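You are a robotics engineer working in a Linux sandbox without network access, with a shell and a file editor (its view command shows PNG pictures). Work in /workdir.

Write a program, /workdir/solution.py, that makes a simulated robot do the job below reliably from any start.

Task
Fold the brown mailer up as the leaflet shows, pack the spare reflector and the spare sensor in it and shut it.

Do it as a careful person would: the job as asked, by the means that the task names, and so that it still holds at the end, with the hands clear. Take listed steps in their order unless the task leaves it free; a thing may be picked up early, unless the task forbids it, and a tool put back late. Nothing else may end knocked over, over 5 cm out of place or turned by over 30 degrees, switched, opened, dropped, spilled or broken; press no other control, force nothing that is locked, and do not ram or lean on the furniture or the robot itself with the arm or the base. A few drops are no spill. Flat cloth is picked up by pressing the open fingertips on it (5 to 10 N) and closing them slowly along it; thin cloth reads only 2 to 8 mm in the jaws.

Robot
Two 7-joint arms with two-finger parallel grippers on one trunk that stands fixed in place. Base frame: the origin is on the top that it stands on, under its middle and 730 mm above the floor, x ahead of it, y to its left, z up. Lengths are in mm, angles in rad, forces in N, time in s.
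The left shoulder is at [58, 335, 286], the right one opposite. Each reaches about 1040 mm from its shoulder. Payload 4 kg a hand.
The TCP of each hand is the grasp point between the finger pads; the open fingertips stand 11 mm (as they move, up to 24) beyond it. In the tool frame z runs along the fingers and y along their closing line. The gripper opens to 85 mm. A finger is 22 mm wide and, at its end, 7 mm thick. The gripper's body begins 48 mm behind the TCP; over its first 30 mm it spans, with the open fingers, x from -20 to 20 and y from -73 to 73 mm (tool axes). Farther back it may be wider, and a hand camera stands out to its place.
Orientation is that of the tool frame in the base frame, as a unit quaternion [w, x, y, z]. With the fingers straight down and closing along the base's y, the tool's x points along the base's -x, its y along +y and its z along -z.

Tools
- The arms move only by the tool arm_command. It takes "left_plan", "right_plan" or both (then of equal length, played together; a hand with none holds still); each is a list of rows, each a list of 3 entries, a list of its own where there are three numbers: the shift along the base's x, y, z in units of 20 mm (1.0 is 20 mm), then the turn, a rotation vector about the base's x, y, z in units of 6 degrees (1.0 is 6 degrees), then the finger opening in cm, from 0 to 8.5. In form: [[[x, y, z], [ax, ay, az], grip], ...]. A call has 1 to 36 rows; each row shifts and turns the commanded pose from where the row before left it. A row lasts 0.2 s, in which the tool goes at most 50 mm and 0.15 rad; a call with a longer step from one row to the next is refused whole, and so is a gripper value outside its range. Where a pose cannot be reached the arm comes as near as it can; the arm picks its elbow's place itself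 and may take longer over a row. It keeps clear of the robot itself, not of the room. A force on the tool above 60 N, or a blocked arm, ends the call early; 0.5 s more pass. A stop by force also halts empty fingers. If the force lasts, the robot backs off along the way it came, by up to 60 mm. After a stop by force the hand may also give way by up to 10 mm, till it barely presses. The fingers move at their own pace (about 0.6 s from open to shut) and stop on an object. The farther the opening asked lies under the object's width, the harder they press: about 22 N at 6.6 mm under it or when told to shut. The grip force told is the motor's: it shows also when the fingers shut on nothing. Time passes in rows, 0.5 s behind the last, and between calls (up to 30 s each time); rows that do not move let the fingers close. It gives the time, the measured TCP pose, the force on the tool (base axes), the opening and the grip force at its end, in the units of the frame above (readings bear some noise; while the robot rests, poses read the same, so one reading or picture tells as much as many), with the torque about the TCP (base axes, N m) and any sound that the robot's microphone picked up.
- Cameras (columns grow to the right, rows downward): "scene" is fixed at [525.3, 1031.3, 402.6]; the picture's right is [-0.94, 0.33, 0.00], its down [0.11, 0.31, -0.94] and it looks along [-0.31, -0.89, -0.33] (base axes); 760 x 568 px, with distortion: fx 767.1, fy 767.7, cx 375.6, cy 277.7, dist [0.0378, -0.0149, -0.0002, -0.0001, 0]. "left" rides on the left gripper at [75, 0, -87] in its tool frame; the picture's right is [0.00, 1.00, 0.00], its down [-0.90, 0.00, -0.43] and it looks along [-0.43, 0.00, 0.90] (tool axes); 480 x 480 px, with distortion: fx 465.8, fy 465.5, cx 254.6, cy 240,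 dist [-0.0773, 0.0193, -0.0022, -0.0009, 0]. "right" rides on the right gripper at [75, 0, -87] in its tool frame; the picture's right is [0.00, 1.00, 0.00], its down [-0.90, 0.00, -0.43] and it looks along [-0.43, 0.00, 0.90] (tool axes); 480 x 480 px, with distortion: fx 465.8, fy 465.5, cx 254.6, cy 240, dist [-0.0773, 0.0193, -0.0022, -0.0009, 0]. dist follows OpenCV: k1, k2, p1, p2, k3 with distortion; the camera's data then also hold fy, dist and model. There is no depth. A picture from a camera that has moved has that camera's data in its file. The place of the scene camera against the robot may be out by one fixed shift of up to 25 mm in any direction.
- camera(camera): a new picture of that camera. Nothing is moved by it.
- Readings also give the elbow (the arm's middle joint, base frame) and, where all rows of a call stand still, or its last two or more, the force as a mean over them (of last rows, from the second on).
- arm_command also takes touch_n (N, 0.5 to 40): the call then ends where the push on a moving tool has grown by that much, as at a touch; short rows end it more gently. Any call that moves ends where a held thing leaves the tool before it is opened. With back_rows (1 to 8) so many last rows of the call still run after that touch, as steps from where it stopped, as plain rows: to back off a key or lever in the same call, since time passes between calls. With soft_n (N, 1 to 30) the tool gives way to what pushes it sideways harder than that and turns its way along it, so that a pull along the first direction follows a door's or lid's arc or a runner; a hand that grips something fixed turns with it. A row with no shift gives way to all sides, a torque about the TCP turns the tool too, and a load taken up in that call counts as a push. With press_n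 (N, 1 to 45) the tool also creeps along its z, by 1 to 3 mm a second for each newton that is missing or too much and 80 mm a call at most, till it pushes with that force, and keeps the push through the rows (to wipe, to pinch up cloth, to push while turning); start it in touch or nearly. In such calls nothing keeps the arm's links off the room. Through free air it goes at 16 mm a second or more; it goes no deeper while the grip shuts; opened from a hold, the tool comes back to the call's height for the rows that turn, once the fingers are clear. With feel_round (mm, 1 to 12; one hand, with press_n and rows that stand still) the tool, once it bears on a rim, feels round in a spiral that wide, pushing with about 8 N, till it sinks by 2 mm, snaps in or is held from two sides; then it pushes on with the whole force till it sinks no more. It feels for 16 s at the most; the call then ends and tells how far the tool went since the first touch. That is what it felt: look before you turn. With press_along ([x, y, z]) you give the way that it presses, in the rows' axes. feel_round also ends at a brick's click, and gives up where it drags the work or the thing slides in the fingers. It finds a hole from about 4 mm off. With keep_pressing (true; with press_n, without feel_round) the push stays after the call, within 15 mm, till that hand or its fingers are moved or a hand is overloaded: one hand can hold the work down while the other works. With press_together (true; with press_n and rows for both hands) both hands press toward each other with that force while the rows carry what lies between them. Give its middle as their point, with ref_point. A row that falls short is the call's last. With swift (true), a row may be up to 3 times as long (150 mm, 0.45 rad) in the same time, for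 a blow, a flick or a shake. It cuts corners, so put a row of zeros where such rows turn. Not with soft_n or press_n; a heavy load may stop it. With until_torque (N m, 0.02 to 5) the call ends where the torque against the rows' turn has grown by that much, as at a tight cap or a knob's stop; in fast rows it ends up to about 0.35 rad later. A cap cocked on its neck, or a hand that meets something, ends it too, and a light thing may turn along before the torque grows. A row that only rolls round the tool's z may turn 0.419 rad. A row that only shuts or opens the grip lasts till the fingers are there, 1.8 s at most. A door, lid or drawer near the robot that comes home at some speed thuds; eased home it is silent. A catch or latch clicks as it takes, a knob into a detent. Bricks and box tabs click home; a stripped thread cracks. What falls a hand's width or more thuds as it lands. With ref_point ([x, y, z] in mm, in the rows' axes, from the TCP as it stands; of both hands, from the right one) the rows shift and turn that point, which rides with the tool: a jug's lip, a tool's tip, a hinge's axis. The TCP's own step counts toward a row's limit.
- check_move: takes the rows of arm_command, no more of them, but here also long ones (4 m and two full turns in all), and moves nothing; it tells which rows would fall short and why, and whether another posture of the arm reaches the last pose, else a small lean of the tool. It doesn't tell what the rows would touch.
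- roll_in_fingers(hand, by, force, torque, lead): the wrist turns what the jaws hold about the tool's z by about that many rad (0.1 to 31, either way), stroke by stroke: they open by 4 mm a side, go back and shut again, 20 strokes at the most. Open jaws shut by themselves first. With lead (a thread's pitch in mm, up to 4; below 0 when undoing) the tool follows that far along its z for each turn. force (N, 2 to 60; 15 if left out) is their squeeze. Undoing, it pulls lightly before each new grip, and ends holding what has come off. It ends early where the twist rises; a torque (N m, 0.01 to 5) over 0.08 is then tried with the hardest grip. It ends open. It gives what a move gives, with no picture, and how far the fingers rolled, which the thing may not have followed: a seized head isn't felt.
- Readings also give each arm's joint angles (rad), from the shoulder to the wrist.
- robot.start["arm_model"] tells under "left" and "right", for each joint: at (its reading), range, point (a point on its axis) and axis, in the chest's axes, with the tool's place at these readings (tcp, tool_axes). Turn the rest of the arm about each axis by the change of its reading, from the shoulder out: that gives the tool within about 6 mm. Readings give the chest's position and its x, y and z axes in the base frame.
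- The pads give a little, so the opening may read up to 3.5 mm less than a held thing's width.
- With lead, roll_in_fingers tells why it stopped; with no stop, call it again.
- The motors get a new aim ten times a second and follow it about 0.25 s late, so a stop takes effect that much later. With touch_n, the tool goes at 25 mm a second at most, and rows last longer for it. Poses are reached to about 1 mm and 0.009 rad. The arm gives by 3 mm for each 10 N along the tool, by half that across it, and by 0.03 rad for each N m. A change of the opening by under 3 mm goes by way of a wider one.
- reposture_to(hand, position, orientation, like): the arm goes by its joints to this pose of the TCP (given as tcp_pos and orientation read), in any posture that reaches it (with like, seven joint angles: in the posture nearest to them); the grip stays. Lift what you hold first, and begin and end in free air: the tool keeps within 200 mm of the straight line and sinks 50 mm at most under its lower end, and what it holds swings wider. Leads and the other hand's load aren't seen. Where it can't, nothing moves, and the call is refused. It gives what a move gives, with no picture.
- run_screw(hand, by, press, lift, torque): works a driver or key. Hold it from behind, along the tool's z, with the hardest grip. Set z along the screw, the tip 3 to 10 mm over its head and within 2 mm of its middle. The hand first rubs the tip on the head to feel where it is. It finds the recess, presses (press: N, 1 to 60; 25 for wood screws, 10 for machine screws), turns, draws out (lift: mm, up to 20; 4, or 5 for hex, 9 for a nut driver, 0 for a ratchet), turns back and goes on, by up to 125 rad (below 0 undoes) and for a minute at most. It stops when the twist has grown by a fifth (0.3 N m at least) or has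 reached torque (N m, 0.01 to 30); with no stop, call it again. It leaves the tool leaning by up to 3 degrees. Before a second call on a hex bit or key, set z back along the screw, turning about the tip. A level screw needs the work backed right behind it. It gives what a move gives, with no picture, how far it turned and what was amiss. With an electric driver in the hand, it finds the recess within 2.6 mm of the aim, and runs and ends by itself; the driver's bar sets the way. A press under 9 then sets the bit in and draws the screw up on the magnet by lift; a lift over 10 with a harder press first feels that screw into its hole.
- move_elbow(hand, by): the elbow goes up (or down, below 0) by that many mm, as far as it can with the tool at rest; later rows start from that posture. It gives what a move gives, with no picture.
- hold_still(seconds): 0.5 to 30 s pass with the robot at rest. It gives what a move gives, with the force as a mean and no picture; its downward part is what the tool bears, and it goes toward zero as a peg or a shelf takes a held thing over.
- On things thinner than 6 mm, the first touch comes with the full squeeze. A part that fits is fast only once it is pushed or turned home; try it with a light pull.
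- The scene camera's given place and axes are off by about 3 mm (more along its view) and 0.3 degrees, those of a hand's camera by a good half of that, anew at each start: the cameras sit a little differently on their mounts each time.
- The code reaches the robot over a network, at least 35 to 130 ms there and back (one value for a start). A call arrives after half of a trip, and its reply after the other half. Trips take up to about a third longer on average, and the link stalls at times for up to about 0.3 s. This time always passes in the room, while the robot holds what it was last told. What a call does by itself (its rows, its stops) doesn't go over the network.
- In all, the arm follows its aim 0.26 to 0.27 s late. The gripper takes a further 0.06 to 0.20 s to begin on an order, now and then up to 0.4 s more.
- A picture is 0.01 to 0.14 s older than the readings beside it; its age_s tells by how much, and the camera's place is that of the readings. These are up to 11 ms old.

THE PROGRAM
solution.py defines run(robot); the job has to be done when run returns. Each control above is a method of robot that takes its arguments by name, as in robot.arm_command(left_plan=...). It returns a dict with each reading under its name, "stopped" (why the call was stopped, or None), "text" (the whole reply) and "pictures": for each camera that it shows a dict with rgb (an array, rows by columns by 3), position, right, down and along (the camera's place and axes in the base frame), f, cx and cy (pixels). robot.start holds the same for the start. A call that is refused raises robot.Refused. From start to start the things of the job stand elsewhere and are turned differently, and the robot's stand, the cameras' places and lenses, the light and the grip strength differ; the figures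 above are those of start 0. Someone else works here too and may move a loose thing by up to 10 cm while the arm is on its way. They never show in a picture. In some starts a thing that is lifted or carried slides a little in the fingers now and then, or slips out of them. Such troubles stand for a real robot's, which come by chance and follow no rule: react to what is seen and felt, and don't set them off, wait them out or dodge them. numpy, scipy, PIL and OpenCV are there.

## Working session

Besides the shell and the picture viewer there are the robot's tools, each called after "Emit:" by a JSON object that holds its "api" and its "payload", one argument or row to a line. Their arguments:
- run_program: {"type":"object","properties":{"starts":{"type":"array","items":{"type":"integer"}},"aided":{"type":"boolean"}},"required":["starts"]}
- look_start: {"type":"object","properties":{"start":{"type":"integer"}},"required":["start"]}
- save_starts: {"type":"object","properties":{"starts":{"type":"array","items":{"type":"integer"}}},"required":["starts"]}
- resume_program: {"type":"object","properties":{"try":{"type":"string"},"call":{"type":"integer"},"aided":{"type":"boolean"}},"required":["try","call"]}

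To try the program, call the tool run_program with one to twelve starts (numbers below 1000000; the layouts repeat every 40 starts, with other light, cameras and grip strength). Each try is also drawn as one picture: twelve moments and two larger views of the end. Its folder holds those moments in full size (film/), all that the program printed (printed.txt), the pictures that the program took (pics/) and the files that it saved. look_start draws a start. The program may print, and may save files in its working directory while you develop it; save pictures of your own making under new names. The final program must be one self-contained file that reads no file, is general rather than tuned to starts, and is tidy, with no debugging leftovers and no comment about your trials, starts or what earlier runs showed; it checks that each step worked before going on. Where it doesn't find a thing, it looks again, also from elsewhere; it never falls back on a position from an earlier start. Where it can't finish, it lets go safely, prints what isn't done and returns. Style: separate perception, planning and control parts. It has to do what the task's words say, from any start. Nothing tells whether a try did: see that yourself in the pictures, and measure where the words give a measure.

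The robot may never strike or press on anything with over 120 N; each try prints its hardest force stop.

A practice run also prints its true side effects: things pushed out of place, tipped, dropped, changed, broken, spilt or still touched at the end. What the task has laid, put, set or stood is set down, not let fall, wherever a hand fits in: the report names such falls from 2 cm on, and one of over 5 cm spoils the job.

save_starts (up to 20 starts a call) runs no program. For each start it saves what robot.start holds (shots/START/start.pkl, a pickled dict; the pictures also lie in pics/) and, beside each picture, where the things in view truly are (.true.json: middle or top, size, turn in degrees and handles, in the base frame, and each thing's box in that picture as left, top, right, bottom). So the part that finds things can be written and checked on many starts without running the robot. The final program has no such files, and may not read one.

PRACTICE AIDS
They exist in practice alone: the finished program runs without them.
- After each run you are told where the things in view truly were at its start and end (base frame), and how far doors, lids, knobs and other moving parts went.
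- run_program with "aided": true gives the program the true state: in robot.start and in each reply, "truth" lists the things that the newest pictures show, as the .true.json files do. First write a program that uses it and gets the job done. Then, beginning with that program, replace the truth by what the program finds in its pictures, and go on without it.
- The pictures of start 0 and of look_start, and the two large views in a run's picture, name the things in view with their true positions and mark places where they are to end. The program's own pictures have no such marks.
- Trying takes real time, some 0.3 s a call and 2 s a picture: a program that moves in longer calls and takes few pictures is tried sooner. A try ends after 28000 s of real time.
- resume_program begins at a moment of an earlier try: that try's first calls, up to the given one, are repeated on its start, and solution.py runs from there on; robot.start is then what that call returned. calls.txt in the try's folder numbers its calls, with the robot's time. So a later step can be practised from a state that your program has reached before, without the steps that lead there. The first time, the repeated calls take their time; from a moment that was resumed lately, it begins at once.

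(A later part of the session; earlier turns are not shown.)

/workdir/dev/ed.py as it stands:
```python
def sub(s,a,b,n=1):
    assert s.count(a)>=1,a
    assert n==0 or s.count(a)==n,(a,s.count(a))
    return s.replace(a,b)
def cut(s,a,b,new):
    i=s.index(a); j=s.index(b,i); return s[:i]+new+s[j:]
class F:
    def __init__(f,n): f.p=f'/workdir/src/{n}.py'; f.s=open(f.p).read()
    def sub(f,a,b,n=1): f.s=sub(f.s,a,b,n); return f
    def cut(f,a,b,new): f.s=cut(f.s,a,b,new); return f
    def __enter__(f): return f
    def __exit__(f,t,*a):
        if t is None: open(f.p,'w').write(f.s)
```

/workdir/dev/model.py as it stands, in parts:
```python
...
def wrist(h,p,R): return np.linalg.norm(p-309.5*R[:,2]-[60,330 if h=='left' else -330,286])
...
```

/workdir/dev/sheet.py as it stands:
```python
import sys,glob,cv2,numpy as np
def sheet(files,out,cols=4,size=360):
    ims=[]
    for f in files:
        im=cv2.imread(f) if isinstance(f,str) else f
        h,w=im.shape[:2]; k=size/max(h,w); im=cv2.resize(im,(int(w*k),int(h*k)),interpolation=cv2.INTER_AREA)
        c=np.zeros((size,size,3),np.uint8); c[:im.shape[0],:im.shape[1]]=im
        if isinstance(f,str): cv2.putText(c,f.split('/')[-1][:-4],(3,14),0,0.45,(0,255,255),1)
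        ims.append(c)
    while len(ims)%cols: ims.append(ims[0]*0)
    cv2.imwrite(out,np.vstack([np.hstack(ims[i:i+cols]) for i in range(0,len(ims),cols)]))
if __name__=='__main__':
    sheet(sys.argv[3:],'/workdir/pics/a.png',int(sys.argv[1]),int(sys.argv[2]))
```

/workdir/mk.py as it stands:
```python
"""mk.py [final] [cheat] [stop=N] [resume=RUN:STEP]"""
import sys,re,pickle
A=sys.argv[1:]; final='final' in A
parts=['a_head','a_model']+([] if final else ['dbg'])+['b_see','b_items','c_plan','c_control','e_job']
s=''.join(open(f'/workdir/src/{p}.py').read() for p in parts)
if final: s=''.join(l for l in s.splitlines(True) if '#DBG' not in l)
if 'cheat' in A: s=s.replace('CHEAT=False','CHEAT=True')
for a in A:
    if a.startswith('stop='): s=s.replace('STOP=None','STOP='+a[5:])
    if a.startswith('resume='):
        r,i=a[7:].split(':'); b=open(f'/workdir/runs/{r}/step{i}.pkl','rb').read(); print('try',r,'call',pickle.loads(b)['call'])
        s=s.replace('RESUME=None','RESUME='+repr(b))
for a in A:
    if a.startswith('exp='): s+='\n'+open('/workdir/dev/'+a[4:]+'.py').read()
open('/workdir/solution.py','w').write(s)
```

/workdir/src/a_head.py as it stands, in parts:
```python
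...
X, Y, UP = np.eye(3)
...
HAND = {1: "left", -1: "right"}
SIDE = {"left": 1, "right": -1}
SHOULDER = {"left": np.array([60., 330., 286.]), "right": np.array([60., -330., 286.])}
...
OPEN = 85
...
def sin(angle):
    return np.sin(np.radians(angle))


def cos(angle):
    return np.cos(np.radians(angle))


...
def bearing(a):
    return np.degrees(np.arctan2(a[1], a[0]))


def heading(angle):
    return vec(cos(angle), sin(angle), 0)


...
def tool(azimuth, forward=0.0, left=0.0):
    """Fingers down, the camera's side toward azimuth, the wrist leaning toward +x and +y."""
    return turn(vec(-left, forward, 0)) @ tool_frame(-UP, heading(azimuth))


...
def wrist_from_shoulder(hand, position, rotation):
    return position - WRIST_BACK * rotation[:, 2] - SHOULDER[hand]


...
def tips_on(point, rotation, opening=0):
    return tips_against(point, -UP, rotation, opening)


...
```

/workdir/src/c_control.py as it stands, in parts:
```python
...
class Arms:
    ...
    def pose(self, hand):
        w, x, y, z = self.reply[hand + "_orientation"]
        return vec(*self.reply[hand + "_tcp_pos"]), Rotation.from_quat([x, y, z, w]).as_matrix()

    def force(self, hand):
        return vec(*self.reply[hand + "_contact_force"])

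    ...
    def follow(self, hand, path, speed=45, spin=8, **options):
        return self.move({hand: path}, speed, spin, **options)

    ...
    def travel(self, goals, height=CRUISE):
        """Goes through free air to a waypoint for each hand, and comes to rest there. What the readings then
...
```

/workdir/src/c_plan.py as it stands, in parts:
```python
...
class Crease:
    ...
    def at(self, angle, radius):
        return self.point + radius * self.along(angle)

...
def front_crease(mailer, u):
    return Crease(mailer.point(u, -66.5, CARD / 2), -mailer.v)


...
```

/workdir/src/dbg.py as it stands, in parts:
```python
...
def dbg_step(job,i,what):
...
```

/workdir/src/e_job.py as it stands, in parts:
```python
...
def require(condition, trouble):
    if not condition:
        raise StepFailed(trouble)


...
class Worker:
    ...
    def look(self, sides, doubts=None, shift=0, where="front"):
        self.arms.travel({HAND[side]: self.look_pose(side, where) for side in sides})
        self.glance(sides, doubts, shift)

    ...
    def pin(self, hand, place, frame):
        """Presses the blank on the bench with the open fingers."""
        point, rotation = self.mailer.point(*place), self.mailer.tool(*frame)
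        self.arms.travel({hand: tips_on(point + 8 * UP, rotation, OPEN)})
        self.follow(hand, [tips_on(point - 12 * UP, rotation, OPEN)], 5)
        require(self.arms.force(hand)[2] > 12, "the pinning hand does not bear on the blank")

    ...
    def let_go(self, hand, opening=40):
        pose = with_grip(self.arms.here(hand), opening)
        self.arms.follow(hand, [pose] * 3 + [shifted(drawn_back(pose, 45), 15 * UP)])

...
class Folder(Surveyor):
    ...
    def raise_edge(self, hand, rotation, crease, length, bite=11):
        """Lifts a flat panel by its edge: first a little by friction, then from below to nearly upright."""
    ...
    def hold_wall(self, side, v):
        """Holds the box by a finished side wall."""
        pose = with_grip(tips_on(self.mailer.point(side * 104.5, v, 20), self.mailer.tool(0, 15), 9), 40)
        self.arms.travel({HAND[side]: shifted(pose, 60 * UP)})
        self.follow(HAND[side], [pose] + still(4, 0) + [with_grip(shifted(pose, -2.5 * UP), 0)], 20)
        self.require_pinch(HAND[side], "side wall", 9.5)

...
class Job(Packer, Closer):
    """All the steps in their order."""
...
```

```bash
cd /workdir && grep -n "EL" runs/049_start17/log.txt | cut -c1-170 | head; python3 dev/sheet.py 2 700 runs/049_start17/pics/000_scene.png $(ls runs/049_start17/film/* | tail -1)
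```

```text
(no output)
```

View /workdir/pics/a.png

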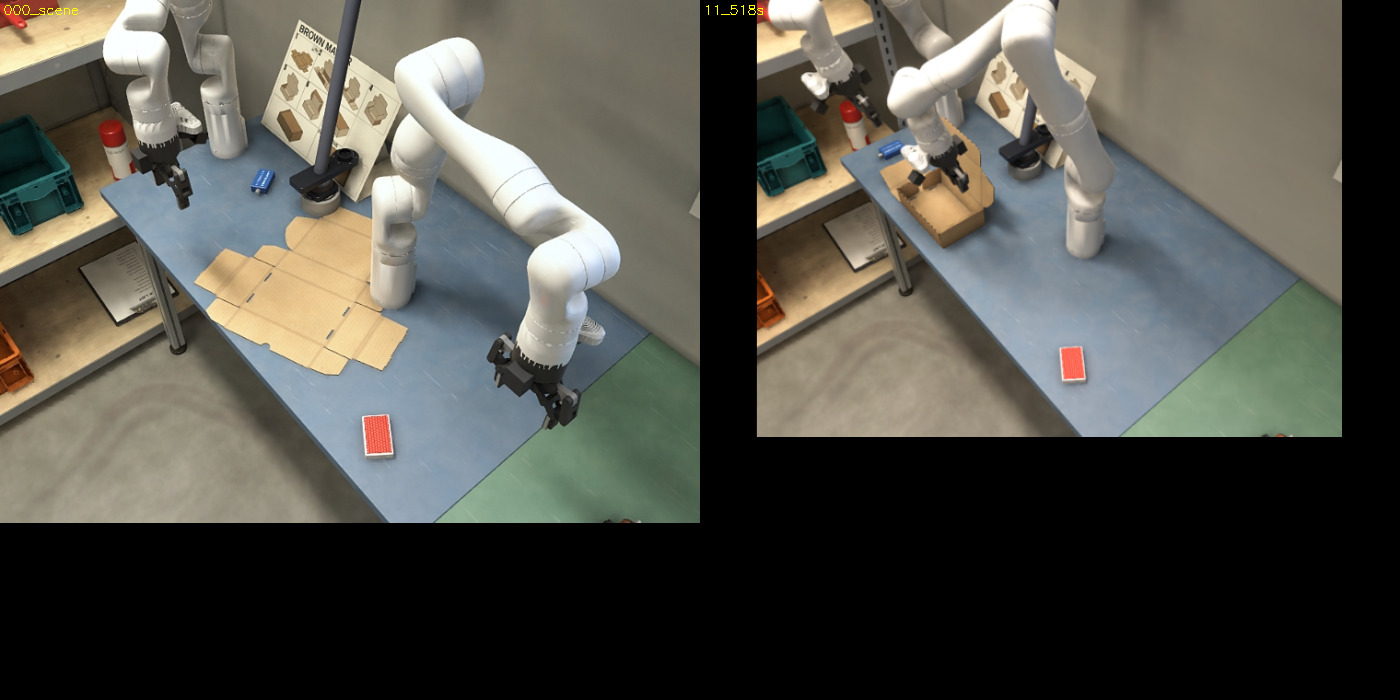

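```bash
cd /workdir && python3 - <<'E'
import sys; sys.path.insert(0,'dev')
from ed import F
with F('dbg') as f:
    f.sub('''(f" EL{f(s.reply[h+'_elbow'])}" if abs(s.reply[h+'_elbow'][1])>385 else '')''','''(f" EL{f(s.reply[h+'_elbow'])}" if abs(s.reply[h+'_elbow'][1])>370 else '')+(f" sw{s.swing(h):.0f}" if abs(s.swing(h))>45 else '')''')
with F('c_control') as f:
    f.sub("    def here(self, hand):",'''    def swing(self, hand):
        """How far the elbow stands outward of the upright plane through the shoulder and the wrist."""
        outward = heading(bearing(wrist_from_shoulder(hand, *self.pose(hand))) + SIDE[hand] * 90)
        return (self.reply[hand + "_elbow"] - SHOULDER[hand]) @ outward

    def here(self, hand):''')
with F('e_job') as f:
    f.cut("    def pin(self","    def require_pinch",'''    def pin(self, hand, place, frame, force=28):
        """Presses the blank on the bench with the open fingers."""
        point, rotation = self.mailer.point(*place), self.mailer.tool(*frame)
        self.arms.travel({hand: tips_on(point + 8 * UP, rotation, OPEN)})
        self.follow(hand, [tips_on(point - 11 * UP, rotation, OPEN)], 5)
        pressure = self.arms.force(hand)[2]
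        require(pressure > 12, "the pinning hand does not bear on the blank")
        if pressure < force - 4:
            self.follow(hand, [tips_on(point - min(22, 1 + 10 * force / pressure) * UP, rotation, OPEN)], 4)

''')
    f.sub("self.pin(HAND[-side], place, frame)","self.pin(HAND[-side], place, frame, 42)")
    f.sub("self.raise_edge(hand, rotation, front_crease(self.mailer, u), 63)","self.raise_edge(hand, rotation, front_crease(self.mailer, u), 63, bite=17)")
    f.cut("        path = [at(length + beyond, -2)","        self.follow(hand, [at(length + 3, 22)",'''        self.follow(hand, [at(length + beyond, -3) for beyond in (7, 7, 3 - bite)], 4)
        self.follow(hand, [at(length * cos(angle) - depth, length * sin(angle) - 3)
                           for angle, depth in ((7, bite), (15, bite), (30, min(bite, 11)), (42, min(bite, 11)))], 4)
''')
    f.sub("def raise_edge(self, hand, rotation, crease, length, bite=11):","def raise_edge(self, hand, rotation, crease, length, bite=13):")
    f.sub("62.5, bite=9)","62.5, bite=10)")
E
cat > dev/x_el.py <<'E'
def run(robot):
    job = Job(robot); dbg_step(job, 0, ''); A = job.arms
    def rep(tag): print(tag, A.pose('right')[0], A.reply['right_elbow'], 'sw %.0f' % A.swing('right'), A.reply['right_joint angles'], A.reply['stopped'])
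    rep('start'); job.hold_wall(1, 25); job.let_go('right'); rep('let go')
    A.reply = robot.move_elbow(hand='right', by=100); rep('raised'); print(A.reply['text'][-300:])
    job.look([-1]); rep('look')
    A.reply = robot.move_elbow(hand='right', by=100); rep('raised')
    A.travel({'right': tips_on(job.mailer.point(-260, 30, 20), job.mailer.tool(0, 17))}); rep('edge')
E
python3 mk.py cheat resume=049_start17:7 exp=x_el
```

```text
try 049_start17 call 170
```

Emit:
{"api": "resume_program", "payload": {
  "try": "049_start17",
  "call": 170,
  "aided": true
}}

```text
start 17: the program crashed; ended at 496 s after 8 calls; force stops 0; side effects: mailer right side is still touched; mailer right inner is still touched; picture: runs/051_start17/film.png
truly, at the start (base frame, mm): brown mailer middle [240.0, 227.0, 2.0], turned 111.0 degrees; spare reflector middle [316.0, 578.0, 9.0], turned 54.0 degrees; brown mailer inside top [236.0, 226.0, 3.0], turned 111.0 degrees; spare sensor middle [75.0, -145.0, 11.0], turned 36.0 degrees; brown mailer left inner wall middle [316.0, 32.0, 2.0], turned to 0.0 degrees (shut 90.0, open 0.0); brown mailer left wall top middle [303.0, 64.0, 2.0], turned to 0.0 degrees (shut 90.0, open 0.0); brown mailer left outer wall middle [291.0, 96.0, 2.0], turned to 0.0 degrees (shut 90.0, open 0.0); brown mailer left front ear middle [379.0, 136.0, 2.0], turned to -0.0 degrees (shut 90.0, open 0.0); brown mailer left back ear middle [199.0, 66.0, 2.0], turned to 0.0 degrees (shut 90.0, open 0.0); rusty roller middle [185.0, 984.0, 28.0], turned 90.0 degrees; brown mailer front wall middle [331.0, 262.0, 2.0], turned to 0.0 degrees (shut 90.0, open 0.0); roller cradle middle [185.0, 1020.0, 10.0], turned 90.0 degrees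; brown mailer left lid wing middle [101.0, 44.0, 2.0], turned to 0.0 degrees (shut 90.0, open 0.0); brown mailer back wall middle [149.0, 191.0, 2.0], turned to -0.0 degrees (shut 90.0, open 0.0); brown mailer lid middle [59.0, 157.0, 2.0], turned to -0.0 degrees (shut 90.0, open 0.0)
truly, at the end (base frame, mm): brown mailer middle [289.0, -2.0, 2.0], turned 90.0 degrees; spare reflector middle [316.0, 578.0, 9.0], turned 54.0 degrees; brown mailer inside top [285.0, -2.0, 3.0], turned 90.0 degrees; spare sensor middle [271.0, -319.0, 11.0], turned 0.0 degrees; brown mailer right outer wall middle [289.0, 106.0, 33.0], turned to 89.7 degrees (shut 90.0, open 0.0); brown mailer right wall top middle [289.0, 103.0, 65.0], turned to 85.6 degrees (shut 90.0, open 0.0); brown mailer right lid wing middle [209.0, 118.0, 130.0], turned to 0.1 degrees (shut 90.0, open 0.0); brown mailer back wall middle [219.0, -3.0, 33.0], turned to 84.5 degrees (shut 90.0, open 0.0); brown mailer front wall middle [357.0, -2.0, 33.0], turned to 87.0 degrees (shut 90.0, open 0.0); brown mailer lid middle [210.0, -3.0, 129.0], turned to -0.1 degrees (shut 90.0, open 0.0); brown mailer left inner wall middle [290.0, -207.0, 18.0], turned to 29.4 degrees (shut 90.0, open 0.0); brown mailer left wall top middle [290.0, -177.0, 2.0], turned to 0.8 degrees (shut 90.0, open 0.0); brown mailer left back ear middle [250.0, -108.0, 35.0], turned to 89.0 degrees (shut 90.0, open 0.0); brown mailer left outer wall middle [290.0, -142.0, 2.0], turned to 0.4 degrees (shut 90.0, open 0.0); brown mailer tuck flap middle [201.0, -3.0, 221.0], turned to -0.0 degrees (shut 90.0, open 0.0); brown mailer left front ear middle [328.0, -109.0, 33.0], turned to 86.0 degrees (shut 90.0, open 0.0)
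truly, parts that move: brown mailer left inner wall turns from 90 (shut) to 0 (open) degrees: 0 at the start, 0 to 65.7 on the way, 29.4 at the end; brown mailer left wall top turns from 90 (shut) to 0 (open) degrees: 0 at the start, 0 to 12.8 on the way, 0.8 at the end; brown mailer left outer wall turns from 90 (shut) to 0 (open) degrees: 0 at the start, -0.1 to 0.7 on the way, 0.4 at the end; brown mailer left front ear turns from 90 (shut) to 0 (open) degrees: -0 at the start, -78.8 to 168.6 on the way, 86 at the end; brown mailer left back ear turns from 90 (shut) to 0 (open) degrees: 0 at the start, 0 to 172 on the way, 89 at the end; brown mailer front wall turns from 90 (shut) to 0 (open) degrees: 0 at the start, 0 to 161.9 on the way, 87 at the end; brown mailer left lid wing turns from 90 (shut) to 0 (open) degrees: 0 at the start, 0 to 0.1 on the way, 0.1 at the end; brown mailer back wall turns from 90 (shut) to 0 (open) degrees: -0 at the start, -0 to 86.4 on the way, 84.5 at the end
start [ 258.1 -103.9   55.9] [343.1, -279.7, 589.5] sw 117 [0.197, 0.773, -0.578, 1.984, 0.133, 0.845, -0.808] None
let go [ 278.3 -102.8  111.9] [317.5, -295.9, 615.8] sw 110 [0.154, 0.674, -0.614, 1.89, 0.084, 1.033, -0.773] None
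raised [ 277.9 -102.6  111.5] [288.8, -256.8, 630.8] sw 62 [0.337, 0.613, -0.332, 1.895, -0.096, 1.038, -0.576] None
9.8
right_finger_force: 0.1
right_joint angles: [0.337, 0.613, -0.332, 1.895, -0.096, 1.038, -0.576]
right_elbow: [288.8, -256.8, 630.8]
right hand out of reach, approached as far as the arm can: row 1
chest position: [-0.1, 0.0, 285.7]
chest axes: [[1.0, 0.0, 0.0], [0.0, 1.0, 0.0], [0.0, 0.0, 1.0]]
look [ 372.5 -148.9  256.5] [215.2, -301.1, 676.8] sw 38 [0.22, 0.389, -0.29, 1.602, -0.026, 1.421, -0.49] None
raised [ 372.5 -148.9  256.4] [215.2, -301.1, 676.8] sw 38 [0.22, 0.389, -0.29, 1.602, -0.026, 1.421, -0.49] None
Traceback (most recent call last):
  File "solution.py", line 1690, in run
    A.travel({'right': tips_on(job.mailer.point(-260, 30, 20), job.mailer.tool(0, 17))}); rep('edge')
    ~~~~~~~~^^^^^^^^^^^^^^^^^^^^^^^^^^^^^^^^^^^^^^^^^^^^^^^^^^^^^^^^^^^^^^^^^^^^^^^^^^^^
  File "solution.py", line 1039, in travel
    raise StepFailed(f"a hand did not get to its place ({self.trouble()})")
<run_path>.StepFailed: a hand did not get to its place (stopped in row 9 (right hand): the arm was blocked (upper arm on something outside); the commanded pose is now the measured one)
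```

```bash
cd /workdir && ls runs/051_start17/film runs/049_start17/pics | tr '\n' ' ' | cut -c1-900; tail -2 runs/051_start17/log.txt | cut -c1-200; python3 dev/sheet.py 3 480 runs/049_start17/pics/00[4-9]_right.png runs/049_start17/pics/01[0-9]_right.png runs/049_start17/pics/000_right.png $(ls runs/051_start17/film/* | tail -1)
```

```text
runs/049_start17/pics: 000_left.json 000_left.png 000_right.json 000_right.png 000_scene.json 000_scene.png 004_left.json 004_left.png 005_right.json 005_right.png 008_left.json 008_left.png 009_right.json 009_right.png 011_left.json 011_left.png 012_right.json 012_right.png 016_right.json 016_right.png 019_right.json 019_right.png 023_right.json 023_right.png 032_right.json 032_right.png 038_left.json 038_left.png 048_left.json 048_left.png 053_left.json 053_left.png 054_right.json 054_right.png 060_left.json 060_left.png 070_left.json 070_left.png 074_left.json 074_left.png 075_right.json 075_right.png 081_left.json 081_left.png 090_left.json 090_left.png 102_left.json 102_left.png 110_left.json 110_left.png 111_right.json 111_right.png 116_left.json 116_left.png 135_left.json 135_left.png 136_right.json 136_right.png 140_right.json 140_right.png 159_left.json 159_left.png 160_right.js
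SEEN#175 run:1688 mis=0.013 290.7,-3.5,89.6  OFF x:291/289 F:71/87
#176 run:1690 r 265,-264,170 e-1,-1,123 g0 | stopped in row 9 (right hand): the arm was blocked (upper arm on something outside); the commanded pose is now the measured one
```

View /workdir/pics/a.png

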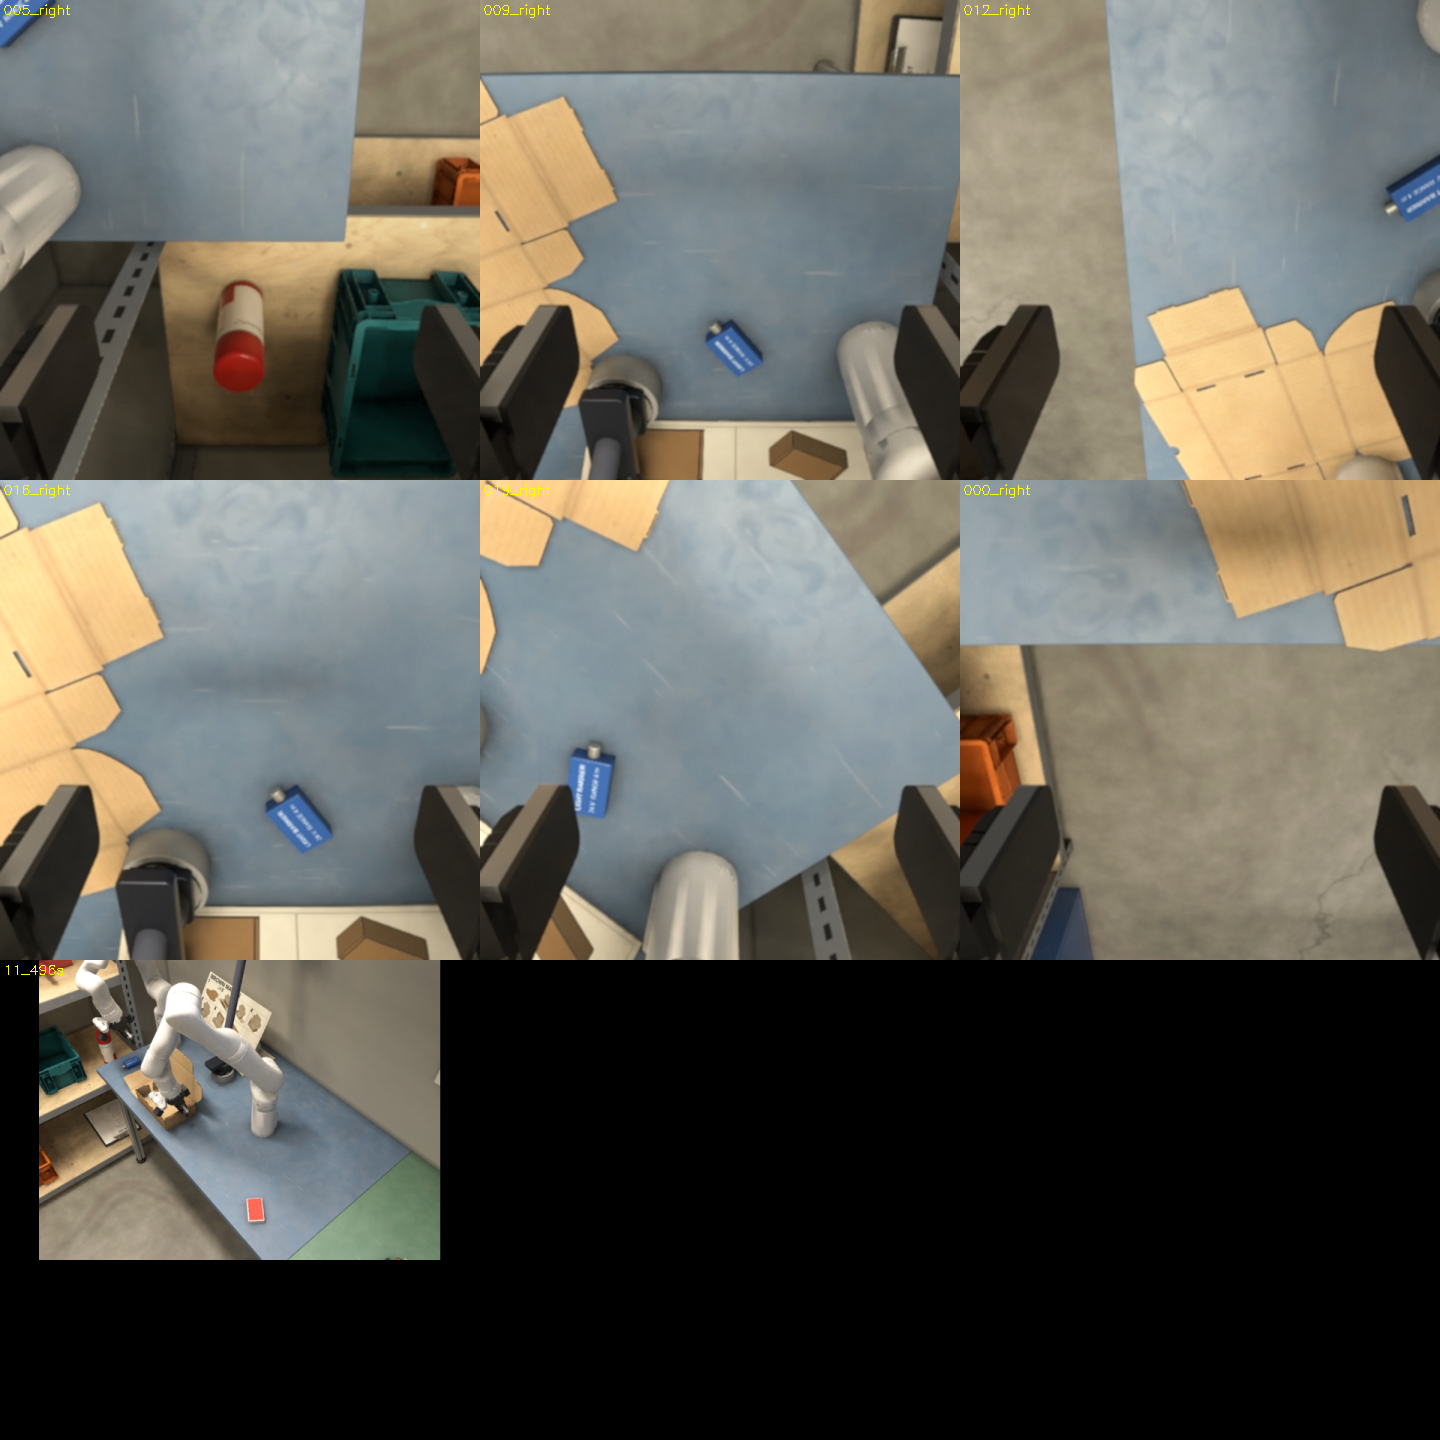

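```bash
cd /workdir && ls && wc -l src/*.py
```

```text
L.sh
dev
keep
log.txt
mk.py
mk.sh
pics
runs
shots
solution.py
src
start0
tab.py
  141 src/a_head.py
   91 src/a_model.py
   83 src/b_items.py
  285 src/b_see.py
  146 src/c_control.py
  255 src/c_plan.py
   60 src/dbg.py
  620 src/e_job.py
 1681 total
```

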